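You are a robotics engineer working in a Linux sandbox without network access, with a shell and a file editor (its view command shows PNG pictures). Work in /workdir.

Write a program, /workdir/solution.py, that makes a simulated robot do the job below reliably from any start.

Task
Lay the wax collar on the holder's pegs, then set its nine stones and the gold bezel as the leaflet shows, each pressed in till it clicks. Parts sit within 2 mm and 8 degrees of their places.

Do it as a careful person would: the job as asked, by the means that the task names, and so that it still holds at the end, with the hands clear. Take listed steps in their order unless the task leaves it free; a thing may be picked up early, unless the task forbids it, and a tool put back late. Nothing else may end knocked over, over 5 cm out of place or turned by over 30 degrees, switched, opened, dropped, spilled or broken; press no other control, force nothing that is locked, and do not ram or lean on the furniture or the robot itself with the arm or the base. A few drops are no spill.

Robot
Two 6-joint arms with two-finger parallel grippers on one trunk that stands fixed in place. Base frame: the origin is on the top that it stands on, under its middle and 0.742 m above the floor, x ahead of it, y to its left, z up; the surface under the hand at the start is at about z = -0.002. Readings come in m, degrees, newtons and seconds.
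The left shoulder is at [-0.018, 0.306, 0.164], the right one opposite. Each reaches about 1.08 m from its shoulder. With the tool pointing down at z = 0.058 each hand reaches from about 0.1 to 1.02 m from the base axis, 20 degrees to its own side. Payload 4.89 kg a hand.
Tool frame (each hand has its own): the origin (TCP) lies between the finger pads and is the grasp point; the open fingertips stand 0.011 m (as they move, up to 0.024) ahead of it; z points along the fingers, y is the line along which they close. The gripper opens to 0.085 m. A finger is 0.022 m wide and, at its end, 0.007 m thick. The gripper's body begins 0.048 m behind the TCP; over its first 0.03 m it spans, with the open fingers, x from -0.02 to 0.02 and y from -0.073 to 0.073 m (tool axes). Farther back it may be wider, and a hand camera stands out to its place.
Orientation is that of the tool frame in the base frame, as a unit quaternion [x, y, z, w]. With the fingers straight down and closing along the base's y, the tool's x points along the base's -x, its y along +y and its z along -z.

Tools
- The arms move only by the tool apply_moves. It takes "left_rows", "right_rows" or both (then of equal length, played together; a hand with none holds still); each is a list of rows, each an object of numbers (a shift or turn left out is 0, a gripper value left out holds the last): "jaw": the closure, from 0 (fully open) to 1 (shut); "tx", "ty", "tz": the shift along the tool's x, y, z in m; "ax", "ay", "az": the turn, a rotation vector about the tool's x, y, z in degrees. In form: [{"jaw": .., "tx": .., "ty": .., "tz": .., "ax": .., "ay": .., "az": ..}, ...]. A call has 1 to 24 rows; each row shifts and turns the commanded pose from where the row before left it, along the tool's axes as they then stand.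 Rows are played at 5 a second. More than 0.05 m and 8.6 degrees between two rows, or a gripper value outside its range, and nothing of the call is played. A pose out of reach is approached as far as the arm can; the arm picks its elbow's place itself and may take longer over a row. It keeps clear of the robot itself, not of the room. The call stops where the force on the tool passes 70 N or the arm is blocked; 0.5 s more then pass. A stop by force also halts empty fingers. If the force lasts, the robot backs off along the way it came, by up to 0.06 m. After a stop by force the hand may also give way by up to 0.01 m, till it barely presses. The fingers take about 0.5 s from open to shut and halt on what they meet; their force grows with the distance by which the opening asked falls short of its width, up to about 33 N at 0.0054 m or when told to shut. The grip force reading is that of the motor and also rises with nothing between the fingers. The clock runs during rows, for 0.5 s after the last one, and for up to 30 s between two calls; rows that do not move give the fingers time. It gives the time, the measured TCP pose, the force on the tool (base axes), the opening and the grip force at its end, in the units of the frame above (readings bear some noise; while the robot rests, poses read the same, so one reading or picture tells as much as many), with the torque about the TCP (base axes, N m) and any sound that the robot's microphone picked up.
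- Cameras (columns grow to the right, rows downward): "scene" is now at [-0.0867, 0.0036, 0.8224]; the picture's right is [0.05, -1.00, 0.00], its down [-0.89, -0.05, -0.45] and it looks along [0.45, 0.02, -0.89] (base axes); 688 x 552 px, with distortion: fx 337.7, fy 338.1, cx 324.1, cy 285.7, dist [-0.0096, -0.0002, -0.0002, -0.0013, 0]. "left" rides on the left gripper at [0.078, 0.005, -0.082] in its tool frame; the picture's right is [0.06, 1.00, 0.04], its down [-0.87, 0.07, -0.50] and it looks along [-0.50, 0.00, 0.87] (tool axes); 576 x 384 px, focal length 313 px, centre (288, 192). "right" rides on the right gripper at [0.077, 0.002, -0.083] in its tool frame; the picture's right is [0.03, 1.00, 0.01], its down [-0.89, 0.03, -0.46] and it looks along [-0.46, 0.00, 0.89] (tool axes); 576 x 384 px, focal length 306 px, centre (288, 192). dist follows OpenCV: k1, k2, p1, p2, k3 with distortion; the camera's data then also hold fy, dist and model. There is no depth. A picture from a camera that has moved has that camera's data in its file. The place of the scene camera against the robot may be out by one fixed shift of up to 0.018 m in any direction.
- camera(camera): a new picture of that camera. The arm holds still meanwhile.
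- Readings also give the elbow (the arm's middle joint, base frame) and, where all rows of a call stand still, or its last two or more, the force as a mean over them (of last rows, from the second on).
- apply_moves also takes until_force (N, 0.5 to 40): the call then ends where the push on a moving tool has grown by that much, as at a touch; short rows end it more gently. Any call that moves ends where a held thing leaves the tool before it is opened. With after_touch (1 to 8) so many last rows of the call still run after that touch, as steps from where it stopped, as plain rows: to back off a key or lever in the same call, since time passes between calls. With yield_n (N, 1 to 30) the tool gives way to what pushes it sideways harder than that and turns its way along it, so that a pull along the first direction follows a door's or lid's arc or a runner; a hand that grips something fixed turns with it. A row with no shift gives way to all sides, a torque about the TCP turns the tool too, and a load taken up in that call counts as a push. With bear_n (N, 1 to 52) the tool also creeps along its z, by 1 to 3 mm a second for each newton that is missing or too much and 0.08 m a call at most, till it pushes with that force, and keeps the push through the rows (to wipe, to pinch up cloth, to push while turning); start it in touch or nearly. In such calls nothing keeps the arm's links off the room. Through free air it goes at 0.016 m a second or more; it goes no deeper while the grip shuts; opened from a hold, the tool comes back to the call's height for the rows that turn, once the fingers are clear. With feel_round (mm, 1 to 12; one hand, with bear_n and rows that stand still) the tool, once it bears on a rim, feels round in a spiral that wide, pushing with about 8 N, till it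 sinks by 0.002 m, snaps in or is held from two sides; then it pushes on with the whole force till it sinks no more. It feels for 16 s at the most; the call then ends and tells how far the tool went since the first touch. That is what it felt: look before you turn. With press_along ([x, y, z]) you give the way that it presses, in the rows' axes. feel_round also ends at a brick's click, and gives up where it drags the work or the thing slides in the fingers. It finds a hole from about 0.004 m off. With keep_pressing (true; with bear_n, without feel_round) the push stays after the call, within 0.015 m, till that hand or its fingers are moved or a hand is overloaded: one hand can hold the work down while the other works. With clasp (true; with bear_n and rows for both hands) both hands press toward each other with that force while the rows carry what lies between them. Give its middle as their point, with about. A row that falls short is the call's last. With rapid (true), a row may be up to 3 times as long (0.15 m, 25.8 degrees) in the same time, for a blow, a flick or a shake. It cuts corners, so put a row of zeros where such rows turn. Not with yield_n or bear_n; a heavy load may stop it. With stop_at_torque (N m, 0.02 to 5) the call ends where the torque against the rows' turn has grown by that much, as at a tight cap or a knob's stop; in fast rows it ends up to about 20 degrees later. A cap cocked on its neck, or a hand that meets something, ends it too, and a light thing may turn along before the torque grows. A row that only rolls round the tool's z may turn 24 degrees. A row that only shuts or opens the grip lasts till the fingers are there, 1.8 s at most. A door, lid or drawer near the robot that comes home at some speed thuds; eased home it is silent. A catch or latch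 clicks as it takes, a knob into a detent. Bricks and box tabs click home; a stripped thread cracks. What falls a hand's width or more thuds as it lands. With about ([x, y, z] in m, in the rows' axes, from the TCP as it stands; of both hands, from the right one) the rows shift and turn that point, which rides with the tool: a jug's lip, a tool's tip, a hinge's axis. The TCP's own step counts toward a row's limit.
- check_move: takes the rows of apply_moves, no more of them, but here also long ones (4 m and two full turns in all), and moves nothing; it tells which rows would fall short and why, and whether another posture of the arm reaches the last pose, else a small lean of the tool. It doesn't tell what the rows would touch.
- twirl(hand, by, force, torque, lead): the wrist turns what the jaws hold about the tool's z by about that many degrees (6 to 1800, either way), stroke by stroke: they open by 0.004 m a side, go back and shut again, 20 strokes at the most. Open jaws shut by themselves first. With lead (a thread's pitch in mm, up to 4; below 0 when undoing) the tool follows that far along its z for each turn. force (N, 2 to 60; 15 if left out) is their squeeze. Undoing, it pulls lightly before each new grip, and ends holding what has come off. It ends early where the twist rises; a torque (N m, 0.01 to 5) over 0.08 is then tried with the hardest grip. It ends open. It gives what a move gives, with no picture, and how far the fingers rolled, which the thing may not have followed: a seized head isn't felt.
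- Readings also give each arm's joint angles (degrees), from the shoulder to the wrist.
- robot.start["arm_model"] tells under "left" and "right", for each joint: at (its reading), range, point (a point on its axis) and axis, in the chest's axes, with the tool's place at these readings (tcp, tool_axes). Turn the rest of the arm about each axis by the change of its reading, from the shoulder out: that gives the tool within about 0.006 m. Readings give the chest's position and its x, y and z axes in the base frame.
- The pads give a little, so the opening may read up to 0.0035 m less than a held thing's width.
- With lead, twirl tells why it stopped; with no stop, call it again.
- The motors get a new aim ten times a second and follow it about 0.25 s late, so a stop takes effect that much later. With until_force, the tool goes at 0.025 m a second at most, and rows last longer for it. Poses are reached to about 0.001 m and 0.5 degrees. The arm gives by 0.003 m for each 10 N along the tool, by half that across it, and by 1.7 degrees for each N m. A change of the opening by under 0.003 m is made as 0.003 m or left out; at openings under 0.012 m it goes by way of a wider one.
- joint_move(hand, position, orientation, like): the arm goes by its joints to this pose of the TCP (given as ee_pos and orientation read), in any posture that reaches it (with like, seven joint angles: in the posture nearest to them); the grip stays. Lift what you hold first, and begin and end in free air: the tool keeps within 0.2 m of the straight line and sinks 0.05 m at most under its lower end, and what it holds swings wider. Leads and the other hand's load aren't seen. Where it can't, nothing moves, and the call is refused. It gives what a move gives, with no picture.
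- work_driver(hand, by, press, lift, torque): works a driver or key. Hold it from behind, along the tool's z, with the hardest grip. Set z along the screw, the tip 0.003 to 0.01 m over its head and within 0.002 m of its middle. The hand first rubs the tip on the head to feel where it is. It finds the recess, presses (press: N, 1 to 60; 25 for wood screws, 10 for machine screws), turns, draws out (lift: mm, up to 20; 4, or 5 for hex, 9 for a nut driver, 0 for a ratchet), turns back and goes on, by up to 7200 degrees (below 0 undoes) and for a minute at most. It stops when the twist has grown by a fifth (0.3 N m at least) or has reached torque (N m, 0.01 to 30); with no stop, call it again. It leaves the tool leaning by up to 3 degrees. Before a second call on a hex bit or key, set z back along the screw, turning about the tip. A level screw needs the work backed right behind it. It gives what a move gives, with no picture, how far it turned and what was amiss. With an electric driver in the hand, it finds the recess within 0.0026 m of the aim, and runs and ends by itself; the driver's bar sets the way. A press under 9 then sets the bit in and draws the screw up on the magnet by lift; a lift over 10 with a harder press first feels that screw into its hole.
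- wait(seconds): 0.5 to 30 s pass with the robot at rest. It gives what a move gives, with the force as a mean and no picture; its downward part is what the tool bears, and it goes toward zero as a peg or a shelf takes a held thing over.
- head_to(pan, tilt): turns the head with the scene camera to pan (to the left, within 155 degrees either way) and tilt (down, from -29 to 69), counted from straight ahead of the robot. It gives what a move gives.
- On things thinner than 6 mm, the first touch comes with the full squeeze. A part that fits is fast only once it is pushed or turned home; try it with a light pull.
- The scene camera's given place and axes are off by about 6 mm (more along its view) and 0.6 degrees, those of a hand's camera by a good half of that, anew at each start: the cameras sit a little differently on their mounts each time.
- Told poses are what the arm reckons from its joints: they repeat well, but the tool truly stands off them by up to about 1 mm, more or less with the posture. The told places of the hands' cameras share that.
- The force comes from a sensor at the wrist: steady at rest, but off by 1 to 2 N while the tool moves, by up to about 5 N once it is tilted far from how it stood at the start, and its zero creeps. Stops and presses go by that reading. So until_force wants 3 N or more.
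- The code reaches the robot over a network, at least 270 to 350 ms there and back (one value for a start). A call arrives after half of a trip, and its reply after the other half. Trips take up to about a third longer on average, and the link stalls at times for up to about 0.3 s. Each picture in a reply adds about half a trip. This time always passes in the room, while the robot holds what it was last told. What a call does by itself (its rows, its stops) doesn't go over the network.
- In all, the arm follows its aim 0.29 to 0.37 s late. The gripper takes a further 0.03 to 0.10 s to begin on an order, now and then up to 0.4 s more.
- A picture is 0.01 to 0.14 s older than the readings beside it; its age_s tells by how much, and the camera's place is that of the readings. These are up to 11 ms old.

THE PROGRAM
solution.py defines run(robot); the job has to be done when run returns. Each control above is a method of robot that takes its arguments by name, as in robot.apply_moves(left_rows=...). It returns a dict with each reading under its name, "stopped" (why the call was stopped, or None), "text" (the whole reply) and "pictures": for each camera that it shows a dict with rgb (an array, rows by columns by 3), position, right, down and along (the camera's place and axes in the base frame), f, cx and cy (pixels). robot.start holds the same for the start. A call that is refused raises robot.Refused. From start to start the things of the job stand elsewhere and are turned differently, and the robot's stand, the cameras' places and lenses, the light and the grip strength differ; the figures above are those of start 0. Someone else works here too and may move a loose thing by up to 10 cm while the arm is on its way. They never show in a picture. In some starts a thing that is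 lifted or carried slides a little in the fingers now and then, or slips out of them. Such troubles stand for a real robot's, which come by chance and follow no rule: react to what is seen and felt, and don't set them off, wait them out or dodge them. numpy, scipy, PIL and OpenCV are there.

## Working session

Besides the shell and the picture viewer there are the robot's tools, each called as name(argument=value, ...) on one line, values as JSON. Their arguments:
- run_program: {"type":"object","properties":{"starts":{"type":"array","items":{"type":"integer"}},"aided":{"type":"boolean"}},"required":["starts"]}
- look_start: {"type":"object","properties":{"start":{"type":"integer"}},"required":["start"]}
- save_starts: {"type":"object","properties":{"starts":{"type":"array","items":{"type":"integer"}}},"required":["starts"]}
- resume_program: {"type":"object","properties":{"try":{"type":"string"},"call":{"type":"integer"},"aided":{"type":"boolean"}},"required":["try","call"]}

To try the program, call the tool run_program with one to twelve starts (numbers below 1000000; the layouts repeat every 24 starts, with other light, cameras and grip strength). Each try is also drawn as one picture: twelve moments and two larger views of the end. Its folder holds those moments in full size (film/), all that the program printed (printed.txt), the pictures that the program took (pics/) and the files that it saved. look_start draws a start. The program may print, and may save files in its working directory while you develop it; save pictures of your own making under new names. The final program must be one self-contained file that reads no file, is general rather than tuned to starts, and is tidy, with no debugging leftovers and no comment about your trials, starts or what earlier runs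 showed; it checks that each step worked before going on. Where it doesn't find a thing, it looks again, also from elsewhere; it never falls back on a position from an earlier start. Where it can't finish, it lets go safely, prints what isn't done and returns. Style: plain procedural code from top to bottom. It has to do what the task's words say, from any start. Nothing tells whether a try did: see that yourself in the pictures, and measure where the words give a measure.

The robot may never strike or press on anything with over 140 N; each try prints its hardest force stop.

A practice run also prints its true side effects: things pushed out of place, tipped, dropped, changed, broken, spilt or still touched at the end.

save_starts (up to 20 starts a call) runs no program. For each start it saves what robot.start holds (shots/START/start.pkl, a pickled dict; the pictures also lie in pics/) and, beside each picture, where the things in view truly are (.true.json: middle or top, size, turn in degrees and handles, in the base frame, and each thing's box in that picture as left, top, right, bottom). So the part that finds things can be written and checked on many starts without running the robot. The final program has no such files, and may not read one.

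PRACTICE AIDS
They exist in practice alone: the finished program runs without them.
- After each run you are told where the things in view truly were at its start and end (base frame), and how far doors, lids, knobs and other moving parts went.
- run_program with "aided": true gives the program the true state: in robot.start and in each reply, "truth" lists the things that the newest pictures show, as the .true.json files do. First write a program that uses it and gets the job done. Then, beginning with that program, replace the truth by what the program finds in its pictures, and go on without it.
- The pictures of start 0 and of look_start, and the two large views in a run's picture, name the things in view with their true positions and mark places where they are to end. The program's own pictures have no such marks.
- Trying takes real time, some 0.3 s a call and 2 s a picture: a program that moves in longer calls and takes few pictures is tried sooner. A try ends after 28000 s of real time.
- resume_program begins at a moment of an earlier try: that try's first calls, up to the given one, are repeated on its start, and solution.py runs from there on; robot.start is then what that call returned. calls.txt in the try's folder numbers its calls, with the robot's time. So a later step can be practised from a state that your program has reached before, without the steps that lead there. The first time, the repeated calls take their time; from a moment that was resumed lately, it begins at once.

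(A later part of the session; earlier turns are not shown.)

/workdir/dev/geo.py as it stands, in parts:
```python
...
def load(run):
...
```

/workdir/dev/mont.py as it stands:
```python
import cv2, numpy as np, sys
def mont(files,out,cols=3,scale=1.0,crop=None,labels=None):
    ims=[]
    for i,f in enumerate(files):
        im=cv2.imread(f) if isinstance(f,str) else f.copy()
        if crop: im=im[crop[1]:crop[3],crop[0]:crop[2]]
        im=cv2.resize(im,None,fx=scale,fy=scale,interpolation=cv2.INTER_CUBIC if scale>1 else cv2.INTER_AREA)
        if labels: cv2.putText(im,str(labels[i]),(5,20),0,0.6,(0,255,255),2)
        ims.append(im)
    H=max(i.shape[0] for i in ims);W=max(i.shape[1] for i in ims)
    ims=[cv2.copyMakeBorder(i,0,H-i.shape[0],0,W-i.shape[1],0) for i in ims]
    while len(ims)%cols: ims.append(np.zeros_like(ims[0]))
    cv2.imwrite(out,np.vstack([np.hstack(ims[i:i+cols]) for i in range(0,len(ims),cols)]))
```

```bash
cd /workdir/src && cat 7_job.py
```

```text
# ---------------------------------------------------------------- the collar

def lower_until_touch(hand, goal, beyond, force=3):
    """Lowers the tool slowly to a pose and so far beyond it. Gives how far above that pose it ends."""
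    glide(hand, raised(goal, -beyond), 1.5, until_force=force)
    return tool_now(hand)[2, 3] - goal[2, 3]


def lower_to_ground(hand):
    lower_until_touch(hand, BODY['aim'][hand], tool_now(hand)[2, 3] - ROOM['table'])


def let_go(hand, by=6.0):
    open_to(hand, opening_now(hand) + by)
    BODY['load'] = []
    glide(hand, raised(BODY['aim'][hand], 30), 8.0)


def collar_place(hand):
    return raised(ROOM['holder'][hand], COLLAR_THICKNESS * ROOM['scale'])


def collar_points(collar):
    return [apply(collar, COLLAR_EDGES[0][::4] * ROOM['scale'])]


def collar_moves(collar):
    """Yields ways to move the collar, the best first: the hand, the collar's pose in it, its width there, its goal.

    It is carried by its middle. Where no hand gets at that, it is first drawn a little away from the robot.
    """
    for angle in sorted(range(-64, 65, 8), key=abs):
        width = (2 * collar_half_width(abs(angle) - 5) + 1.7) * ROOM['scale']
        for hand in (BODY['working'], OTHER[BODY['working']]):
            place = collar_place(hand) if abs(angle) < 20 else pose((25, 0, 0)) @ collar
            for yaw in (angle, angle + 180):
                grip = inverse(pose((ARC_RADIUS - 0.5) * ROOM['scale'] * radial(angle) + 19 * UP, pointing_down(yaw)))
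                tools = [raised(end @ inverse(grip), lift) for end in (collar, place) for lift in (0, 60)]
                if all(fits(hand, tool, width + 8, room=-2) for tool in tools):
                    yield hand, grip, width, place


def grip_lightly(hand, width):
    """Closes the fingers a little further each time till they just bear, since a firm grip dents the wax."""
    for squeeze in np.arange(0.0, 2.6, 0.25):
        open_to(hand, width - squeeze)
        if reading(hand, 'gripper_force') > 1.2:
            return True
        open_to(hand, width + 4)
    return False


def take_collar(hand, collar, grip, width):
    """From just above it, makes sure that the collar is still there and grips it. Tells whether it is held."""
    goal = collar @ inverse(grip)
    if not glide(hand, raised(goal, 8), 8.0):
        return False
    fit = fit_outline([take_view(hand)], collar_outline, collar, (0.5, 0.5, 0.5, 0.2, 0.2, 0.2), (4, 3, 2, 2))
    if fit['match'] < 0.35 or lower_until_touch(hand, goal, 2) > 2.5:
        return False
    glide(hand, raised(BODY['aim'][hand], 1))
    return grip_lightly(hand, width)


def carry_collar(hand, grip):
    """Lowers the held collar over the pegs. Gives the pose in which it is likely to lie now."""
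    pivot = inverse(grip)[:3, 3] * (1, 1, 0)
    BODY['load'] = collar_points(grip)
    glide(hand, raised(BODY['aim'][hand], 16), 3.0)
    for _ in range(4):
        arrived = travel(hand, raised(collar_place(hand) @ inverse(grip), 20), stride=20.0)
        fit = fit_outline([take_view(hand)], collar_outline, tool_now(hand) @ grip, (0.6, 0.6, 0.4, 2, 2, 1), pivot=pivot)
        if reading(hand, 'gripper_force') < 0.6 and fit['match'] < 0.4:
            break
        if arrived:
            if fit['match'] > 0.4:
                grip = inverse(tool_now(hand)) @ fit['pose']
            goal = collar_place(hand) @ inverse(grip)
            glide(hand, raised(goal, 14), 5.0)
            lower_until_touch(hand, goal, 0.5)
            break
    else:
        lower_to_ground(hand)
    collar = tool_now(hand) @ grip
    return pose(np.minimum(collar[:3, 3], (np.inf, np.inf, collar_place(hand)[2, 3])), turn(z=yaw_of(collar)))


def move_collar(collar):
    """Moves the collar in the first way that the robot can. Gives the pose in which it is likely to lie now."""
    for hand, grip, width, place in collar_moves(collar):
        use_hand(hand)
        open_to(hand, width + 7)
        goal = collar @ inverse(grip)
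        if travel(hand, raised(goal, 25), [raised(goal, -2)]):
            if take_collar(hand, collar, grip, width):
                grip = inverse(tool_now(hand)) @ collar
                if np.allclose(place, collar_place(hand)):
                    collar = carry_collar(hand, grip)
                else:
                    glide(hand, place @ inverse(grip), 2.0, until_force=5)
                    collar = tool_now(hand) @ grip
            let_go(hand, 8.0)
            break
    return collar


def lay_collar(rough):
    """Lays the collar on the pegs, again if a look shows that it doesn't sit. Gives its pose on the holder."""
    for attempt in range(12):
        hand = next(collar_moves(rough), [BODY['working']])[0]
        collar = locate_collar(hand, rough)
        if collar is None:
            spotted = spot_collar(sweep(attempt))
            rough = rough if spotted is None else spotted
            continue
        marks = np.vstack([PEGS, ARC_RADIUS * radial(0)]) * ROOM['scale']
        off = inverse(collar_place(hand)) @ collar
        if (length(apply(off, marks) - marks) < (1.8, 1.8, 2.8)).all():
            return pose(off[:3, 3] * (1, 1, 0), turn(z=yaw_of(off)))
        rough = move_collar(collar)
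    raise RuntimeError('the collar does not sit on the pegs')


# ---------------------------------------------------------------- the stones and the bezel

def holding(hand):
    return opening_now(hand) > 5 and reading(hand, 'gripper_force') > 5


def width_across(name, grip):
    """The width between the fingers of a part that has this pose in the tool frame."""
    return np.ptp(apply(grip, part_corners(name) * ROOM['scale'])[:, 1])


def lowest_of(name, lying):
    return apply(lying, part_corners(name) * ROOM['scale'])[:, 2].min()


def ready_to_set(name, grip):
    """Whether a part that is held so can be set with the fingers clear of its rim and its neighbours."""
    crosswise, lengthwise = np.abs(grip[1, :2]) > 0.99
    square_on = lengthwise or crosswise and name != 'small oval stone' or not PARTS[name]['repeat']
    return square_on and tilt_of(grip) > 170 and abs(apply(grip, middle_of(name))[0]) < 4.5


def grip_ways(name, lying):
    """Ways to take a part: the tool's yaw and pitch, the part's place along the pads, their height, and a cost.

    A part that isn't upright is taken in a corner of the pads, its dome toward the camera,
    so that the hand can lean over and stand it on its foot.
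    """
    yaws = yaw_of(lying) + np.arange(0, 360, 15)
    if tilt_of(lying) < 5:
        return [(yaw, pitch, shift, RIM_HEIGHT + 1.2, abs(shift) / 2 + abs(pitch) / 10) for yaw in yaws
                for pitch, shift in ((0, 0), (0, 3), (0, -3), (0, 7), (0, -7), (12, 0), (-12, 0), (25, -5), (-25, 5))]
    if tilt_of(lying) > 170:
        low, every = 4.0, 6 if PARTS[name]['repeat'] else 1
        righting = [(yaw + 90, -35, 6, low, 10 * (k % 2)) for k, yaw in enumerate(yaws[::every])]
    else:
        low = max(1.5, apply(lying, middle_of(name))[2] - lowest_of(name, lying) - 3)
        yaw = np.degrees(np.arctan2(-lying[1, 2], -lying[0, 2]))
        righting, yaws = [(yaw, 0, -6, low, 0), (yaw, 20, -6, low, 15)], yaw + np.arange(0, 360, 15)
    return righting + [(yaw, pitch, shift, low, 25 + abs(wrapped(yaw - yaws[0], 180)) / 6) for yaw in yaws
                       for pitch, shift in ((0, 0), (0, 6), (0, -6), (20, -5), (-20, 5))]


def clear_share(view, points):
    """The share of these points just over the ground at which nothing lies."""
    hue, light, _ = colours_at(view, points)
    on_plate = points[..., 2].min() > ROOM['table'] + 7
    taken = [length((points - place)[..., :2]) < PARTS[name]['half'][1] + 2
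             for name in PARTS for place in ROOM['ruled out'][name]]
    return np.where(holder_distance(points) < 7, ~np.any(taken, axis=0), looks_bare(hue, light * on_plate)).mean()


def part_grips(hand, name, lying, above):
    """The tool poses in which a part can be taken, the best first."""
    middle, ground = apply(lying, middle_of(name)), lowest_of(name, lying)
    grips = []
    for yaw, pitch, shift, low, cost in grip_ways(name, lying):
        tool = pose((*middle[:2], ground + low), pointing_down(yaw, pitch))
        width = width_across(name, inverse(tool) @ lying)
        tool = tool @ pose((-shift, 0, -fingertip(width)))
        if not all(fits(hand, raised(tool, lift), width + 7, room=-1) for lift in (0, 30, 60)):
            continue
        soles = np.array([[(x, sign * (width / 2 + y), fingertip(width)) for x in range(-12, 13, 2)]
                          for y in range(3, 13) for sign in (1, -1)])
        gap = room_gap(hand, tool, np.vstack(finger_boxes(width + 7)))
        roll = abs(posture_of(hand, tool) - posture_of(hand, tool_now(hand)))[5]
        misses = sum(length((tool - other)[:3, 3]) < 8 and abs(tool[:, 1] @ other[:, 1]) > 0.9
                     for other in ROOM['failed grips'])
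        cost += 60 * min(1 - clear_share(above, apply(tool, soles)), 0.3) + 20 * np.exp(-gap / 1.5) + np.exp(-gap / 10)
        grips.append((cost + roll / 200 + 10 * misses + 8 * (not ready_to_set(name, inverse(tool) @ lying)), tool))
    return [tool for _, tool in sorted(grips, key=lambda grip: grip[0])]


def take_part(hand, name, lying, above):
    """Picks a part up, after feeling with the open fingers how high it lies. Gives its pose in the tool, or None.

    A stone that seems to hover by the height of its dome is standing on that.
    """
    for goal in part_grips(hand, name, lying, above)[:12]:
        grip = inverse(goal) @ lying
        width = width_across(name, grip)
        if abs(opening_now(hand) - width - 7) > 1.5:
            open_to(hand, width + 7)
        if travel(hand, raised(goal, 22), [raised(goal, -5)]):
            break
    else:
        return None
    freedom = (0.4, 0.4, 0.2, 0, 0, 1.5 * bool(PARTS[name]['repeat']))
    fit = fit_outline([take_view(hand)], part_outline(name), lying, freedom, (4, 3, 2, 2))
    lying, goal = fit['pose'], fit['pose'] @ inverse(grip)
    if fit['match'] > 0.45 and glide(hand, raised(goal, 9), 8.0) and lower_until_touch(hand, goal, 10) < 2:
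        ground = apply(tool_now(hand), [(x, 0, fingertip(opening_now(hand))) for x in (-11, 11)])[:, 2].min()
        error, dome = ground - lowest_of(name, lying), PARTS[name]['dome']
        if dome and tilt_of(lying) < 5 and abs(error + dome) < 1.3:
            glide(hand, raised(goal, 22), 8.0)
            return take_part(hand, name, turned_over(name, lying), above)
        if abs(error) < 2 or 0 < error and ground < ROOM['table'] + 1.5:
            lying, goal = raised(lying, error), raised(goal, error)
        glide(hand, goal, 5.0)
        open_to(hand, 0)
        grip = inverse(tool_now(hand)) @ lying
        if -3 < width - opening_now(hand) < (3 if ready_to_set(name, grip) else 8):
            glide(hand, raised(BODY['aim'][hand], 25), 8.0)
            if holding(hand):
                return pose((0, -apply(grip, middle_of(name))[1], 0)) @ grip
    ROOM['failed grips'].append(goal)
    let_go(hand)
    return None


def grip_as_seen(hand, name, grip):
    """The pose of the held part in the tool frame, put right if a picture shows that it has slid."""
    view = take_view(hand)
    fit = fit_outline([view], part_outline(name), view['tool'] @ grip, (2, 2), (10, 8, 6, 4, 3, 2, 2))
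    slide = (inverse(view['tool']) @ fit['pose'] - grip)[0, 3]
    return pose((slide, 0, 0)) @ grip if fit['match'] > 0.45 and abs(slide) > 1.0 else grip


def clicked():
    """Whether a click was heard, and nothing has come out again since."""
    return BODY['sounds'][-1:] == ['snap']


def push(hand, forces):
    """Presses down from where the tool bears, with these forces in turn till it clicks, and eases off.

    The arm gives under the load, upward and a little outward, so it is aimed that much the other way.
    """
    def bear(force):
        goal = pose(-force * give) @ tool
        ended = play(hand, rows_along([BODY['aim'][hand]] + straight(BODY['aim'][hand], goal, 2.0)) + [{}] * 3)
        BODY['aim'][hand] = goal if ended else tool_now(hand)
        return ended

    tool, lacking = tool_now(hand), 0.0
    give = 0.36 * UP + 0.055 * turn(z=SIDE[hand] * posture_of(hand, tool)[0])[:, 0]
    for force in forces:
        if not bear(force + lacking):
            return
        if clicked():
            break
        lacking = np.clip(lacking + force - reading(hand, 'ft_force')[2], -8, 16)
    bear(7)


def feel_for_seat(hand, radius):
    play(hand, [{}] * 3, bear_n=20, feel_round=radius, press_along=(-tool_now(hand)[2, :3]).tolist())
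    BODY['aim'][hand] = tool_now(hand)


def put_in_seat(hand, name, seat, angle, grip):
    """Brings the held part to its seat and presses it in. Tells whether it clicked or at least sank in."""
    repeat = PARTS[name]['repeat']
    across = (0 if repeat else angle) - yaw_of(inverse(grip))
    turns = np.arange(0, 360, repeat) if repeat else across + np.array([0, 180, 25, -25, 205, 155])
    seats = [seat @ pose(axes=turn(z=yaw)) for yaw in turns]

    def effort(way):
        roll = posture_of(hand, way[1] @ inverse(grip))[5] - posture_of(hand, tool_now(hand))[5]
        return abs(wrapped(way[0] - across, 180)) + abs(roll) / 20

    def sunk():
        return tool_now(hand)[2, 3] - goal[2, 3] < RIM_HEIGHT - 0.9

    for _, seat in sorted(zip(turns, seats), key=effort):
        goal = seat @ inverse(grip)
        if fits(hand, raised(goal, 12), opening_now(hand) + 6, room=8):
            if any(holding(hand) and travel(hand, raised(goal, 18), [goal], 30.0) for _ in range(2)):
                break
    else:
        return False
    BODY['sounds'].append('start')
    for radius in (3, 4, 5):
        grip = grip_as_seen(hand, name, grip)
        goal = seat @ inverse(grip)
        if not (holding(hand) and ready_to_set(name, grip) and glide(hand, raised(goal, 7), 8.0)):
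            return False
        height = lower_until_touch(hand, goal, 3)
        if holding(hand) and height < 6 and not sunk():
            feel_for_seat(hand, radius)
        if holding(hand) and sunk() and not clicked():
            push(hand, (24, 34))
        if clicked() or holding(hand) and sunk():
            return True
        glide(hand, raised(goal, 18), 5.0)
    return False


def press_home(hand, name, seat, angle):
    """Presses with the fingertips on a part that lies in its seat. Tells whether it clicks or has stayed in."""
    part = PARTS[name]
    opening = 0 if part['dome'] else (2 * part['half'][1] - 7) * ROOM['scale']
    open_to(hand, opening)
    top = seat[:3, 3] + ((part['wall'] + (part['dome'] or BEAD_HEIGHT)) * ROOM['scale'] + fingertip(opening)) * UP
    goals = [pose(top, pointing_down(yaw_of(seat) + angle + yaw)) for yaw in (0, 180)]
    for goal in sorted(goals, key=lambda goal: length(step_between(tool_now(hand), goal)[3:])):
        if travel(hand, raised(goal, 9), [goal]):
            BODY['sounds'].append('start')
            if -2 < lower_until_touch(hand, goal, 3) < RIM_HEIGHT - 0.3 and not clicked():
                push(hand, (28, 38) if part['dome'] else (36, 43, 50, 57))
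            height = tool_now(hand)[2, 3] - goal[2, 3]
            glide(hand, raised(goal, 25), 8.0)
            return clicked() or 'snap' in BODY['sounds'] and abs(height) < 0.9
    return False


def put_down(hand, name, grip):
    """Stands the held part on open table, leaning the hand as far as that needs and there is room for.

    Gives the place near which it lies.
    """
    lean = np.degrees(np.arctan2(grip[0, 2], -grip[2, 2]))
    lean = (62 if PARTS[name]['dome'] else 74) if abs(lean) > 130 else min(lean, 60) * (lean > -35)
    points = level(0)[::12, ::12].reshape(-1, 3)
    costs = length(points - ROOM['holder'][hand][:3, 3]) - 20 * np.minimum(map_value(ROOM['open'], points), 45)
    places = [place for place in points[np.argsort(costs)[:150]]
              if fits(hand, pose(place + 25 * UP, pointing_down(0)), 40, room=20)]
    for share, place, turned in product((1, 0.9, 0.75, 0), places, sorted(range(-150, 181, 30), key=abs)):
        tool = pose(axes=pointing_down(yaw_of(tool_now(hand)) + turned, share * lean))
        corners = apply(tool @ grip, part_corners(name) * ROOM['scale'])
        goal = pose(place - (*corners.mean(axis=0)[:2], corners[:, 2].min())) @ tool
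        if fits(hand, goal, 40, room=4) and fits(hand, raised(goal, 12), 40, room=14):
            if travel(hand, raised(goal, 12), [goal], 30.0):
                lower_until_touch(hand, goal, 5)
                let_go(hand, 8.0)
                return place + 5 * UP
        if not holding(hand):
            return resting_level(tool_now(hand)[:3, 3])
    raise RuntimeError(f'there is no room to put the {name} down')


def seat_of(hand, angle):
    return collar_place(hand) @ ROOM['collar'] @ pose(ARC_RADIUS * ROOM['scale'] * radial(angle))


def set_part(name, angle):
    """Finds a part and sets it; takes it anew when it slips or isn't held well. Tells whether it is in."""
    for _ in range(10):
        found = find_part(name)
        if found is None:
            return False
        hand, lying, above = found
        seat = seat_of(hand, angle)
        grip = take_part(hand, name, lying, above)
        if grip is None:
            place = apply(lying, middle_of(name))
        elif ready_to_set(name, grip) and put_in_seat(hand, name, seat, angle, grip):
            let_go(hand, 5.0)
            place = apply(seat, middle_of(name))
            if clicked() or press_home(hand, name, seat, angle):
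                ROOM['ruled out'][name].append(place)
                return True
        else:
            place = put_down(hand, name, grip) if holding(hand) else resting_level(tool_now(hand)[:3, 3])
        ROOM['sightings'][name].append((9.0, place))
    return False


# ---------------------------------------------------------------- the job

def begin(robot):
    """Until the table has been seen, its far half counts as taken, and the arms keep within the robot's width."""
    BODY.clear()
    BODY.update(robot=robot, reading=robot.start, working='right', load=[], sounds=[], gains={}, wood={}, camera={},
                mount={hand: np.eye(4) for hand in SIDE})
    BODY['aim'] = {hand: tool_now(hand) for hand in SIDE}
    ROOM.clear()
    ROOM.update({'table': -4.0, 'scale': 1.03, 'corner': pose((600, 0, 0)),
                 'leaflet': pose((380, 0, 0)), 'leaflet width': 2000.0, 'failed grips': [],
                 'sightings': {name: [] for name in PARTS}, 'ruled out': {name: [] for name in PARTS}})
    for hand in SIDE:
        glide(hand, raised(tool_now(hand), 100), 40.0)


def come_loose(name, angle):
    """Presses again on a part that was set. Tells whether it has to be set anew."""
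    seat = seat_of(BODY['working'], angle)
    hand = hand_for(seat[:3, 3] + 10 * UP)
    use_hand(hand)
    if press_home(hand, name, seat_of(hand, angle), angle):
        return False
    place = apply(seat, middle_of(name))
    ROOM['ruled out'][name] = [known for known in ROOM['ruled out'][name] if length(known - place) > 9]
    ROOM['sightings'][name].append((9.0, place))
    return True


def run(robot):
    begin(robot)
    to_do = [('wax collar', 0.0)] + STEPS
    try:
        views, rough = survey()
        for hand in (BODY['working'], OTHER[BODY['working']]):
            views += measure_holder(hand)
        note_sightings(views, PARTS, MAP)
        ROOM['collar'] = lay_collar(rough)
        to_do.pop(0)
        for _ in range(2 * len(STEPS)):
            BODY['sounds'].clear()
            if not (to_do and set_part(*to_do[0])):
                break
            earlier = [step for step in STEPS if step not in to_do and 'pop' in BODY['sounds']]
            to_do[:1] = [step for step in earlier if come_loose(*step)]
    except Exception as trouble:
        print('Stopped:', trouble)
    hand = BODY['working']
    if opening_now(hand) > 5 and reading(hand, 'gripper_force') > 1:
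        lower_to_ground(hand)
        let_go(hand)
    for hand in (hand, OTHER[hand]):
        park(hand)
    print('Not done: ' + ', '.join(name for name, _ in to_do) if to_do else 'The collar is laid and all parts are in.')
```

```bash
cd /workdir/dev && ls; cat build.py; cat traced.txt; cat x6.py; cat ed.py; cat p1.py; cat p2.py; cat ds.py
```

```text
a.txt
b.txt
b1.py
ba.pkl
ba.py
ba2.py
ba3.pkl
ba3.py
ba4.pkl
ba4.py
ba5.py
ba6.py
ba7.py
base.py
build.py
c1.py
c2.py
c3.py
dig.py
dr2.py
drops.py
ds
ds.py
e.py
e1.py
e2.py
e3.py
e4.py
e5.py
e6.py
ed.py
eh.py
g1.py
g10.py
g11.py
g12.py
g13.py
g2.py
g3.py
g4.pkl
g4.py
g5.py
g6.py
g7.py
g8.py
g9.py
geo.py
h1.py
h2.py
h3.py
h4.py
h4a.txt
h4b.txt
h5.py
h6.py
k1.py
lib.py
m1.pkl
m1.py
m2.py
m3.pkl
m3.py
m4.py
mont.py
p1.pkl
p1.py
p2.pkl
p2.py
r1.py
show.py
stack0.0015.npy
stack0.npy
sv.py
t1.py
t2.py
t3.py
t4.py
t5.py
t6.py
t7.py
t8.py
t9.py
tilts.py
traced.txt
v1.py
wrap.py
x1.py
x2.py
x3.py
x4.py
x5.py
x6.py
x7.py
import glob,sys
src=''.join(open(f).read() for f in sorted(glob.glob('/workdir/src/[0-9]_*.py'))).rstrip()+'\n'
args=sys.argv[1:]
if 'final' not in args:
    for a in args: src+=open(a).read()
    src+='\nTRACED=%r\n'%(tuple(open('/workdir/dev/traced.txt').read().split()),)+open('/workdir/dev/wrap.py').read()
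compile(src,'solution.py','exec');open('/workdir/solution.py','w').write(src);print(len(src.split('\n')),'lines')
find_leaflet spot_holder spot_collar measure_holder locate_collar look_at sweep fit_part check_sighting carry_collar take_collar lay_collar grip_lightly lower_until_touch take_part grip_as_seen put_in_seat press_home put_down set_part fit_outline spot_parts
_set_part, _put_in_seat, _follow = set_part, put_in_seat, follow
_arm = [0, 0]; _rng = []
def set_part(name, angle):
    if not _rng: _rng.append(np.random.default_rng(int(BODY['robot'].start['pictures']['left']['rgb'].sum()) % 100000 + SEED))
    _arm[0] = int(_rng[0].random() < SHARE)
    ok = _set_part(name, angle)
    if not ok: print('FAILED', name, angle, len(BODY['robot'].log))
    return True
def put_in_seat(*a):
    _arm[1], _arm[0] = _arm[0], 0
    try: return _put_in_seat(*a)
    finally: _arm[1] = 0
def follow(hand, path, **o):
    if _arm[1] and len(path) > 2:
        _arm[1] = 0
        k = int(len(path) * _rng[0].uniform(0.55, 1.1)) + 1
        rows = rows_along([BODY['aim'][hand]] + path)[:k]
        rows[max(0, len(rows) - _rng[0].integers(1, 3))]['jaw'] = float(1 - (opening_now(hand) + 5) / FULL_OPENING)
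        play(hand, rows + [{}, {}]); BODY['aim'][hand] = tool_now(hand)
        _T.append('%4d  drop() -> %s' % (len(BODY['robot'].log), _short(tool_now(hand))))
        open_to(hand, 0)
        return False
    return _follow(hand, path, **o)
SEED, SHARE = 0, 0.5
import os;os.chdir('/workdir/src')
def sub(p,*pairs):
    s=open(p).read()
    for a,b in pairs:
        assert s.count(a)==1,(p,a,s.count(a));s=s.replace(a,b)
    open(p,'w').write(s)
def between(p,a,b,new):
    s=open(p).read();i=s.index(a);j=s.index(b,i) if b else len(s);open(p,'w').write(s[:i]+new+s[j:])
from ds import *
from multiprocessing import Pool
def glint(v,name,P,k=0.7):
    part=PARTS[name];s=ROOM['scale']
    g=np.linspace(-k,k,21);q=np.array([(x*part['half'][0],y*part['half'][1],part['wall']+part['dome']*0.8) for x in g for y in g if x*x+y*y<=k*k+1e-6])*s
    rgb=v['rgb']*BODY['gains'][v['hand']]
    w=cv2.GaussianBlur(rgb.min(axis=2),(0,0),0.7);th=cv2.morphologyEx(w,cv2.MORPH_TOPHAT,disc(7))
    uv=project(v,apply(P,q));return sample(th,uv).max()/np.median(sample(rgb.max(axis=2),uv))
def one(c):
    V=views(c)[:2];name=c['name'];place=c['spot'];repeat,outline=PARTS[name]['repeat'],part_outline(name)
    def fit(yaw,tilt,leeway):
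        guess=pose(place,turn(z=yaw)@turn(y=tilt))@pose(-middle_of(name))
        return fit_outline(V,outline,guess,(3,3,4,leeway,leeway,30*bool(repeat)),(8,6,4,3,2,2),middle_of(name))
    R=[max((fit(yaw,t,0) for yaw in range(0,repeat or 1,30)),key=lambda r:r['match']) for t in (0,180)]
    return c['run'][:4]+c['run'][9:],c['n'],name,c['true']['tilt'],round(R[0]['match'],2),round(R[1]['match'],2),[round(float(glint(v,name,R[0]['pose'])),2) for v in V],round(lowest_of(name,R[0]['pose'])-c['true']['foot_top_z'][0]*1e3,1)
if __name__=='__main__':
    cv2.setNumThreads(1)
    C=[c for c in cases() if c['fitted'] and c['dist']<8 and 'bezel' not in c['name'] and len(c['views'])>1 and not 3<c['true']['tilt']<165 and not(c['run']=='034_start19' and c['n']>1060)]
    R=Pool(2).map(one,C,chunksize=20);pickle.dump(R,open('p1.pkl','wb'))
    print(len(R))
    for r in R:
        if r[3]>90: print('INV',*r)
    for r in R:
        if r[3]<90 and (r[4]-r[5]<0.01 or max(r[6])<.12): print('UP',*r)
from ds import *
from multiprocessing import Pool
def one(c):
    V=views(c);name=c['name'];f=fit_part(V,name,c['spot'])
    P=apply(f['pose'],(np.vstack(np.split(part_corners(name),5)[1:4])*(0.7,0.7,0.85) if PARTS[name]['dome'] else part_corners(name)[40:80]*(.91,.91,.9))*ROOM['scale'])
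    col=[]
    for v in V:
        h,l,s=colours_at(v,P);col.append(np.r_[np.median(h,0),np.median(l)])
    return dict(run=c['run'],n=c['n'],name=name,pos=c['dist']<12,true=c['true'],fit=f,col=np.array(col),hz=apply(inverse(ROOM['holder']['right']),apply(f['pose'],middle_of(name))),low=lowest_of(name,f['pose'])-ROOM['table'])
if __name__=='__main__':
    cv2.setNumThreads(1)
    C=[c for c in cases() if c['fitted'] and len(c['views'])>1 and not(c['run']=='034_start19' and c['n']>1060)]
    R=Pool(2).map(one,C,chunksize=20);pickle.dump(R,open('p2.pkl','wb'));print(len(R))
"""data set of close looks: ds.py GLOB.. writes ds/RUN.pkl"""
from lib import *
import re
os.makedirs('ds',exist_ok=True)
def key(nm): return 'beaded bezel' if 'bezel' in nm else nm
if __name__=='__main__':
  for d in sorted(sum((glob.glob('/workdir/runs/'+a) for a in sys.argv[1:]),[])):
    run=d[14:]
    if os.path.exists(f'ds/{run}.pkl'): continue
    L=pickle.load(open(d+'/log.pkl','rb'))
    files=sorted((f for f in glob.glob(d+'/pics/*.png') if not os.path.basename(f).startswith('000')),key=lambda f:int(os.path.basename(f).split('_')[0]))
    cams={};st=L[0][2]
    for i,(n,kw,r) in enumerate(L):
        if n=='apply_moves' and isinstance(r,dict): st=r
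        if n=='camera' and len(cams)<len(files):
            c=kw['camera'];cams[i]=dict(n=i,file=files[len(cams)],args=(c,r['pictures'][c],tl(st,c),st[c+'_opening']*1e3,tl(st,OTHER[c])),truth=r.get('truth') or [])
    T=open(d+'/trace.txt').read().split('\n');out=[]
    for k,l in enumerate(T):
        m=re.match(r' *(\d+)( +)check_sighting\((.*?) \[(.*?)\]',l)
        if not m: continue
        j=k+1
        while T[j] and len(re.match(r' *\d+( +)',T[j])[1])>len(m[2]): j+=1
        n1=int(T[j].split()[0]) if T[j] else len(L)
        fp=[re.search(r'fit_part\(.*?\[(.*?)\]',x) for x in T[k:j]];fp=[x for x in fp if x]
        vs=[cams[i] for i in cams if int(m[1])<=i<n1]
        if not vs: continue
        spot=np.array(eval(fp[0][1] if fp else m[4]))
        tr=[t for v in vs for t in v['truth']]
        same=[t for t in tr if t['name']==key(m[3])]
        near=lambda ts:min(ts,key=lambda t:length((np.array(t['centre'])*1e3-spot)[:2])) if ts else None
        t=near(same);dist=length((np.array(t['centre'])*1e3-spot)[:2]) if t else 999
        out.append(dict(run=run,n=int(m[1]),name=m[3],place=np.array(eval(m[4])),spot=spot,fitted=bool(fp),views=vs,true=t,dist=dist,result=l.split('-> ')[-1]))
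    pickle.dump((out,cams),open(f'ds/{run}.pkl','wb'));print(run,len(out),len(cams),len(files))
def cases(pattern='*'):
    return [c for f in sorted(glob.glob(f'/workdir/dev/ds/{pattern}.pkl')) for c in pickle.load(open(f,'rb'))[0]]
_cur=[None]
def mk(cam):
    c,p,*r=cam['args'];p=dict(p,rgb=cv2.imread(cam['file'])[...,::-1].copy());v=view_of(c,p,*r);v['n']=cam['n'];v['truth']=cam['truth'];return v
def use(run):
    if _cur[0]!=run:
        state(run);_cur[0]=run
        if 'wood' not in BODY:
            cams=list(pickle.load(open(f'/workdir/dev/ds/{run}.pkl','rb'))[1].values());V=[mk(c) for c in cams[8:20]];BODY['wood']={};ROOM['corner']=table_corner()
            for h in SIDE:
                C=[colours_at(v,apply(ROOM['holder'][h],patch_round((0,-30,-BED_HEIGHT),25))) for v in V if v['hand']==h]
                BODY['wood'][h]=np.median(np.vstack([a[b] for a,_,b in C]),axis=0)
def views(c):
    use(c['run']);return [mk(v) for v in c['views']]
def crop(v,p,half=24,size=160,text=''):
    z=size/(2*half);c=project(v,p)-half
    im=cv2.warpAffine(bgr(v),np.array([[z,0,-z*c[0]],[0,z,-z*c[1]]],float),(size,size),flags=cv2.INTER_CUBIC)
    cv2.putText(im,text,(2,12),0,.42,(0,255,255),1);return im
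```

```bash
cd /workdir/dev && cat lib.py; cat dig.py; cat v1.py; ls /workdir; ls /workdir/runs 2>/dev/null | tail -30
```

```text
import pickle,time,glob,sys,os,json
for _f in sorted(glob.glob('/workdir/src/[0-9]_*.py')): exec(compile(open(_f).read(),_f,'exec'))
np.set_printoptions(suppress=True,linewidth=220,precision=2)
sys.path.insert(0,'/workdir/dev')
from mont import mont
def tl(st,c): return pose(np.array(st[c+'_ee_pos'])*1e3,Rotation.from_quat(st[c+'_orientation']).as_matrix())
def reset():
    BODY.clear();ROOM.clear()
    BODY.update({'mount':{h:np.eye(4) for h in SIDE},'gains':{}});ROOM.update(table=-4.,scale=1.03)
def oldviews(run):
    V=[]
    for tag,c,r,st in pickle.load(open(f'/workdir/runs/{run}/log.pkl','rb')):
        if tag=='start' or c=='scene': continue
        v=view_of(c,r['pictures'][c],tl(st,c),st[c+'_opening']*1e3,tl(st,OTHER[c]));v['tag']=tag;v['truth']=r.get('truth');V.append(v)
    return V
def runname(s): return f'006_start{s}' if s<12 else f'007_start{s}'
def survey_of(s):
    reset();V=oldviews(runname(s))[:8]
    for h in SIDE: BODY['gains'][h]=white_balance([v for v in V if v['hand']==h])
    return V
def truths(s):
    T={}
    for tag,c,r,st in pickle.load(open(f'/workdir/runs/{runname(s)}/log.pkl','rb')):
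        for t in r.get('truth',[]): T[t['name']+str(t['centre'])]=t
    return list(T.values())
def bgr(v): return v['rgb'][...,::-1].astype(np.uint8).copy()
def cell(p): return tuple(((np.array(p)[:2]-MAP[0,0,:2])/MAP_CELL).round().astype(int)[::-1].tolist())
def runlog(run):
    """the logged calls of a run, with their pictures put back"""
    d=glob.glob(f'/workdir/runs/{run}')[0];L=pickle.load(open(d+'/log.pkl','rb'))
    files=sorted((f for f in glob.glob(d+'/pics/*.png') if not os.path.basename(f).startswith('000')),key=lambda f:int(os.path.basename(f).split('_')[0]))
    for l,f in zip([l for l in L if l[0]=='camera'],files):
        assert l[1]['camera'] in f
        l[2]['pictures'][l[1]['camera']]['rgb']=cv2.imread(f)[...,::-1].copy()
    return L
def runviews(run,state=True):
    reset();L=runlog(run);V=[];st=L[0][2]
    if state:
        r,b=pickle.load(open(glob.glob(f'/workdir/runs/{run}')[0]+'/state.pkl','rb'));ROOM.update(r);BODY.update(b)
    for i,(n,kw,r) in enumerate(L):
        if n=='apply_moves' and isinstance(r,dict): st=r
        if n=='camera':
            c=kw['camera'];v=view_of(c,r['pictures'][c],tl(st,c),st[c+'_opening']*1e3,tl(st,OTHER[c]));v['n']=i;v['truth']=r.get('truth');V.append(v)
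    if state and 'wood' not in BODY:
        BODY['wood']={};ROOM['corner']=table_corner()
        for h in SIDE:
            C=[colours_at(v,apply(ROOM['holder'][h],patch_round((0,-30,-BED_HEIGHT),25))) for v in V[8:20] if v['hand']==h]
            BODY['wood'][h]=np.median(np.vstack([a[b] for a,_,b in C]),axis=0)
    return V
def overlay(v,outline,P,half=45,z=6,reach=2):
    tc=inverse(camera_of(v))@P@np.diag([ROOM['scale']]*3+[1])
    pts,edges,nn,sharp=match_outline(v,outline,tc,reach);p=pixels(v,apply(tc,pts))
    c=project(v,apply(P,(0,0,5))).round().astype(int)-half
    im=cv2.warpAffine(bgr(v),np.array([[z,0,-z*c[0]],[0,z,-z*c[1]]],float),(2*half*z,)*2,flags=cv2.INTER_CUBIC)
    for a,e,s in zip(p,edges,sharp):
        cv2.circle(im,tuple(((a-c)*z).round().astype(int).tolist()),2,(0,255,255),-1);cv2.circle(im,tuple(((e-c)*z).round().astype(int).tolist()),2,(0,255,0) if s else (0,0,255),-1)
    return im
def state(run):
    reset();r,b=pickle.load(open(glob.glob(f'/workdir/runs/{run}')[0]+'/state.pkl','rb'));ROOM.update(r);BODY.update(b)
def why(h,T,op=0):
    f=np.vstack(finger_boxes(op));UN=['base']*5+['shoulder']*4+['upper']*11+['elbow']*4;LN=['fore']*10+['w1']*5+['w2']*4+['w3']*3+['hand']*3+['cam']*2+['finger']*len(f)
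    if arm_balls(h,T) is None: return 'unreachable',posture_of(h,T).round().tolist()
    b=np.vstack([*arm_balls(h,T),np.c_[apply(T,f),np.zeros(len(f))]]);out=['body %.0f'%body_gap(h,T,f,rest_of_body(h,tool_of(OTHER[h],PARKED)))]
    for n,d in (('wall',wall_distance(b[:,:3])),('leaf',leaflet_distance(b[:,:3])),('holder',holder_distance(b[:,:3],h))):
        d=d-b[:,3];out.append('%s %.0f %s'%(n,d.min(),(UN+LN)[d.argmin()]))
    return ', '.join(out),posture_of(h,T).round().astype(int).tolist()
"""one line per attempt"""
import re,sys,glob
def go(d):
    out=[];cur=''
    for l in open(d+'/trace.txt'):
        m=re.match(r' *(\d+) +(\w+)\((.*?)\)(?: -> (.*?))?(?: \| (.*))?$',l.rstrip())
        if not m: continue
        n,f,a,r,st=m.groups();r=r or '';st=st or ''
        if ') -> ' in l: a=l[l.index('(')+1:l.index(') -> ')];r=l[l.index(') -> ')+5:].split(' | ')[0].strip()
        snd=''.join(' *'+s.upper() for s in ('snap','pop','thud','crack','click') if ' '+s in st)
        mt=re.search(r'match:(\S+?)\}',r)
        if f in('set_part','lay_collar','measure_holder','check_seats'): out.append(cur);cur='%s %s'%(n,a.replace(' stone','')[:16] if f=='set_part' else f[:8]+' '+a[:1])
        elif f=='drop': cur+=' DROP'+n
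        elif f=='sweep': cur+=' SWEEP'
        elif f=='check_sighting': cur+=' [%s'%(r[1:2].upper() if r!='None' else '-')
        elif f=='fit_part': cur+=' f'+mt[1][1:]+('' if ' t0.0' in r else '/T'+re.search(r' t(\d+)',r)[1])
        elif f=='fit_outline': cur+=' '+mt[1][1:]+(' s'+re.search(r'scale:(\S+)',r)[1]+' '+r[7:r.index(' t0')] if 'holder' in a else '')
        elif f=='take_part': cur+=' take'+(r.split(' y')[0]+'>'+('t'+r.split(' t')[1][:-3] if float(r.split(' t')[1][:-1])>2 else '') if r!='None' else '-FAIL')
        elif f=='lower_until_touch': cur+=' h'+'%.1f'%float(r or 99)
        elif f=='grip_as_seen':
            d_=float(r[1:].split()[0])-float(a[a.index('<')+1:].split()[0]) if r.startswith('<') else 99
            if abs(d_)>.1: cur+=' SLID%.1f'%d_
        elif f=='push': cur+=' p'
        elif f=='feel_for_seat': cur+=' FEEL'
        elif f in('press_home','put_down','carry_collar','take_collar','grip_lightly','locate_collar'): cur+=' '+{'press_home':'top','put_down':'PUTDOWN','carry_collar':'carry'+a[0],'grip_lightly':'light','take_collar':'take'+a[0],'locate_collar':'loc'+a[0]}[f]+('-FAIL' if r in('False','None') else '')
        elif f=='put_in_seat': cur+=' seat'+('-FAIL' if r=='False' else '')
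        elif f=='travel' and r=='False': cur+=' X' if not cur.endswith('X') else 'X'
        if 'limit' in st or 'blocked' in st: cur+=' !STOP%s'%n
        if 'left the' in st or 'leaves' in st or 'slip' in st: cur+=' !LOST%s'%n
        cur+=snd
    print('==',d);print('\n'.join(x for x in out+[cur] if x.strip()!='SWEEP' and (ALL or re.search(r'FAIL|FEEL|PUT|SLID|POP|X|!|SWEEP|\[-|/T|THUD|CRACK|top',x))))
ALL='-a' in sys.argv
for a in sys.argv[1:]:
    for d in sorted(glob.glob('/workdir/runs/'+a),key=lambda d:int(d.split('start')[-1])): go(d)
"""v1.py RUN n0 n1 x y z [half]: crops round a point"""
from lib import *
run=sys.argv[1];n0,n1=map(int,sys.argv[2:4]);p=np.array(list(map(float,sys.argv[4:7])));half=int(sys.argv[7]) if len(sys.argv)>7 else 60
V=[v for v in runviews(run) if n0<=v['n']<=n1][:8];ims=[]
for v in V:
    z=400/(2*half);c=project(v,p)-half
    im=cv2.warpAffine(bgr(v),np.array([[z,0,-z*c[0]],[0,z,-z*c[1]]],float),(400,400),flags=cv2.INTER_CUBIC)
    cv2.putText(im,str(v['n']),(5,20),0,.6,(0,255,255),2);ims.append(im)
mont(ims,'../view/a.png',4,1)
dev
pics
runs
shots
solution.py
src
start0
view
027_start2
027_start22
027_start3
027_start7
028_start0
028_start10
028_start12
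028_start13
028_start14
028_start22
028_start4
028_start5
028_start6
028_start8
029_start22
030_start8
031_start8
032_start22
033_start22
034_start13
034_start16
034_start17
034_start18
034_start19
034_start21
034_start22
034_start23
034_start4
034_start5
035_start23
```

```bash
cd /workdir/dev && cat x7.py; cat g12.py; cat wrap.py; cat /workdir/runs/035_start23/printed.txt | head -40; python - <<'E'
import pickle,numpy as np
R=pickle.load(open('p1.pkl','rb'))
for white in (0,1):
  for inv in (0,1):
    G=np.array([r[6] for r in R if (r[2]=='small round stone')==white and (r[3]>90)==inv]);t=.12 if white else .25
    print(white,inv,len(G),np.bincount((G>t).sum(1)) if len(G) else '', np.percentile(G,[0,2,10,50,90,100],axis=0).T.round(2).tolist() if len(G) else '')
E
```

```text
def run(robot):
    BODY.update(robot=robot, reading=robot.start, sounds=[], load=[]); h = 'left'
    BODY['aim'] = {k: tool_now(k) for k in SIDE}
    T0 = tool_now(h); at = T0[:3, 3].copy(); z0 = at[2]
    def stone():
        t = min((t for t in robot.camera(camera=h)['truth'] if t['name'] == 'small round stone'), key=lambda t: length((np.array(t['centre']) * 1e3 - at)[:2]))
        return np.array(t['centre']) * 1e3, t['tilt']
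    for k, (mode, dz) in enumerate([('two', 0), ('one', -1), ('one', 0)] * 3 + [('two', 1), ('one', 1)] * 2):
        if k:
            open_to(h, 18); glide(h, pose((*at[:2], z0 + 20), T0[:3, :3])); glide(h, pose((*at[:2], z0 - 3), T0[:3, :3]), 5.0); glide(h, pose((*at[:2], z0 + dz), T0[:3, :3]), 5.0)
        z = tool_now(h)[2, 3]; mid = ''
        if mode == 'two':
            open_to(h, 9.2); mid = (round(opening_now(h), 1), reading(h, 'gripper_force'))
        open_to(h, 0); res = (round(opening_now(h), 1), reading(h, 'gripper_force'), bool(BODY['reading']['stopped']))
        open_to(h, 18); glide(h, raised(tool_now(h), 25))
        p, tilt = stone(); print(mode, round(z, 1), mid, res, (p - at)[:2].round(), p[2], tilt); at = p
        if tilt > 5 or p[2] < 8: break
from lib import *
for run in sys.argv[1:]:
    V=runviews(run);W=V[:20];c=ROOM['corner'];print(run,c[:2,3].round(),'%.1f'%yaw_of(c),end=' ')
    P=resting_level(MAP)
    for name in PARTS:
        key={'gold':'beaded bezel'}.get(name.split()[0],name)
        T=np.array(list({tuple(t['centre']) for v in W for t in v['truth'] if t['name']==key}))*1e3
        S=spot_parts(W,name,P)
        ok=[len(T) and length((T-p)[:,:2]).min()<9 for _,p in S]
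        print('|',name[:7],' '.join('%.2f'%s for (s,_),o in zip(S,ok) if o),'/ %.2f'%max([s for (s,_),o in zip(S,ok) if not o]+[0]),end=' ')
    print(flush=True)

# ======== development wrapper
import pickle as _pickle, traceback as _tb, time as _time
_run = run
class _Proxy:
    def __init__(s, r): s.r = r; s.Refused = r.Refused; s.start = r.start; s.log = [('start', {}, s.strip(r.start))]
    def strip(s, rep):
        rep = dict(rep); rep['pictures'] = {k: {a: b for a, b in p.items() if a != 'rgb'} for k, p in rep.get('pictures', {}).items()}; return rep
    def __getattr__(s, name):
        def call(**kw):
            try: rep = getattr(s.r, name)(**kw)
            except s.Refused as e:
                s.log.append((name, kw, 'refused: %s' % e)); print('REFUSED', name, str(e)[:150]); raise
            s.log.append((name, kw, s.strip(rep))); return rep
        return call
_T = []
def _short(v):
    if isinstance(v, np.ndarray):
        if v.shape == (4, 4): return '<%.1f %.1f %.1f y%.1f t%.1f>' % (*v[:3, 3], yaw_of(v), min(tilt_of(v), 180 - tilt_of(v)))
        return str(v.round(2).tolist()) if v.size < 14 else '[..]'
    if isinstance(v, dict): return 'view' if 'rgb' in v else '{' + ' '.join('%s:%s' % (k, _short(x)) for k, x in v.items() if k != 'mount' or abs(x - np.eye(4)).max() > 0) + '}'
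    if isinstance(v, (list, tuple)): return '(' + ' '.join(map(_short, v)) + ')' if len(v) < 7 else '(%d)' % len(v)
    if isinstance(v, (float, np.floating)): return '%.2f' % v
    return getattr(v, '__name__', str(v))
_depth = [0]
def _trace(name):
    f = globals().get(name)
    if f is None: return
    def g(*a, **k):
        if name == 'fit_outline' and _T and 'fit_part(' in _T[-1] and '->' not in _T[-1]: return f(*a, **k)
        i = len(_T); rb = BODY.get('robot')
        _T.append('%4d %s%s(%s)' % (len(rb.log) if rb else 0, ' ' * _depth[0], name, ' '.join([_short(x) for x in (a[:3] if name == 'fit_outline' else a[:2] if name == 'travel' else a)] + ['%s=%s' % (q, _short(x)) for q, x in k.items() if q != 'pivot']))); _depth[0] += 1
        try: r = f(*a, **k)
        finally: _depth[0] -= 1
        _T[i] += ' -> ' + _short(r)
        if a and isinstance(a[0], str) and a[0] in SIDE and name in _MOVES:
            h = a[0]; R = BODY['reading']
            _T[i] += ' | %s F%s op%.1f g%.1f %s %s' % (_short(tool_now(h)), R[h + '_ft_force'], opening_now(h), R[h + '_gripper_force'], R.get('heard') or '', (R['stopped'] or '')[27:75])
        return r
    globals()[name] = g
_MOVES = ('travel', 'glide', 'open_to', 'feel_for_seat', 'push')
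for _n in _MOVES + TRACED: _trace(_n)
def run(robot):
    p = _Proxy(robot); t = _time.process_time()
    try: _run(p)
    except Exception: print(_tb.format_exc()[-900:])
    _pickle.dump(p.log, open('log.pkl', 'wb')); open('trace.txt', 'w').write('\n'.join(_T) + '\n')
    _pickle.dump(({k: v for k, v in ROOM.items()}, {k: v for k, v in BODY.items() if k != 'robot'}), open('state.pkl', 'wb'))
    print('calls', len(p.log), 'pictures', sum(l[0] == 'camera' for l in p.log), 'snaps', sum(isinstance(l[2], dict) and 'snap' in str(l[2].get('heard')) for l in p.log), 'clock', BODY['reading']['clock'], 'cpu %.0f' % (_time.process_time() - t))
two 34.0 (11.2, 20.5) (19.2, 0.1, True) [ 7. -6.] 10.0 0
one 33.4  (10.8, 85.2, False) [ 0. -1.] 10.0 0
one 35.0  (0.0, 76.2, False) [ 10. -10.] 10.0 0
two 33.7 (10.8, 41.1) (10.8, 84.7, False) [0. 0.] 10.0 0
one 32.7  (10.8, 85.7, False) [0. 0.] 10.0 0
one 33.6  (10.8, 85.8, False) [0. 0.] 10.0 0
two 33.8 (10.8, 13.1) (10.8, 76.3, False) [0. 0.] 10.0 0
one 33.3  (10.8, 85.5, False) [0. 0.] 10.0 0
one 33.8  (10.8, 85.7, False) [0. 0.] 10.0 0
two 35.2 (8.8, 0.1) (0.0, 68.7, False) [  9. -10.] 11.0 90
calls 81 pictures 10 snaps 0 clock 1156.4 cpu 0
0 0 223 [  0   4 219] [[0.4, 0.45, 0.54, 0.7, 1.04, 1.29], [0.04, 0.27, 0.48, 0.75, 1.07, 1.62]]
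0 1 38 [35  3] [[0.01, 0.01, 0.02, 0.05, 0.12, 0.79], [0.01, 0.01, 0.02, 0.06, 0.18, 0.4]]
1 0 56 [ 0 15 41] [[0.02, 0.04, 0.09, 0.18, 0.29, 0.41], [0.14, 0.15, 0.2, 0.28, 0.37, 0.45]]
1 1 2 [2] [[0.03, 0.03, 0.03, 0.04, 0.05, 0.05], [0.08, 0.08, 0.08, 0.1, 0.11, 0.11]]
```

```bash
cd /workdir/dev && cat > q1.py <<'E'
from lib import *
for s in range(24):
    T=[t for f in glob.glob(f'/workdir/shots/{s}/pics/*.true.json') for t in (lambda j:j if isinstance(j,list) else j.get('things',j.get('truth')))(json.load(open(f)))]
    seen={}
    for t in T: seen[t['name']+str(t.get('centre'))]=t
    z=[t['foot_top_z'][0] for t in seen.values() if 'holder' in t['name']]
    on=[(t['name'],(np.array(t['centre'])*1e3).round().tolist(),t['foot_top_z']) for t in seen.values() if 'centre' in t and abs(t['centre'][0]*1e3-60)<125 and abs(abs(t['centre'][1]*1e3)-420)<125]
    print(s,z,on)
E
python q1.py
```

```text
0 [] []
1 [] []
2 [] []
3 [] []
4 [] []
5 [] []
6 [] []
7 [] []
8 [] [('small round stone', [158.0, -362.0, 6.0], [0.001, 0.012])]
9 [] []
10 [] []
11 [] []
12 [] [('round stone', [150.0, -336.0, -2.0], [-0.007, 0.003])]
13 [] []
14 [] []
15 [] []
16 [] []
17 [] []
18 [] []
19 [] []
20 [] []
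21 [] []
22 [] []
23 [] []
```

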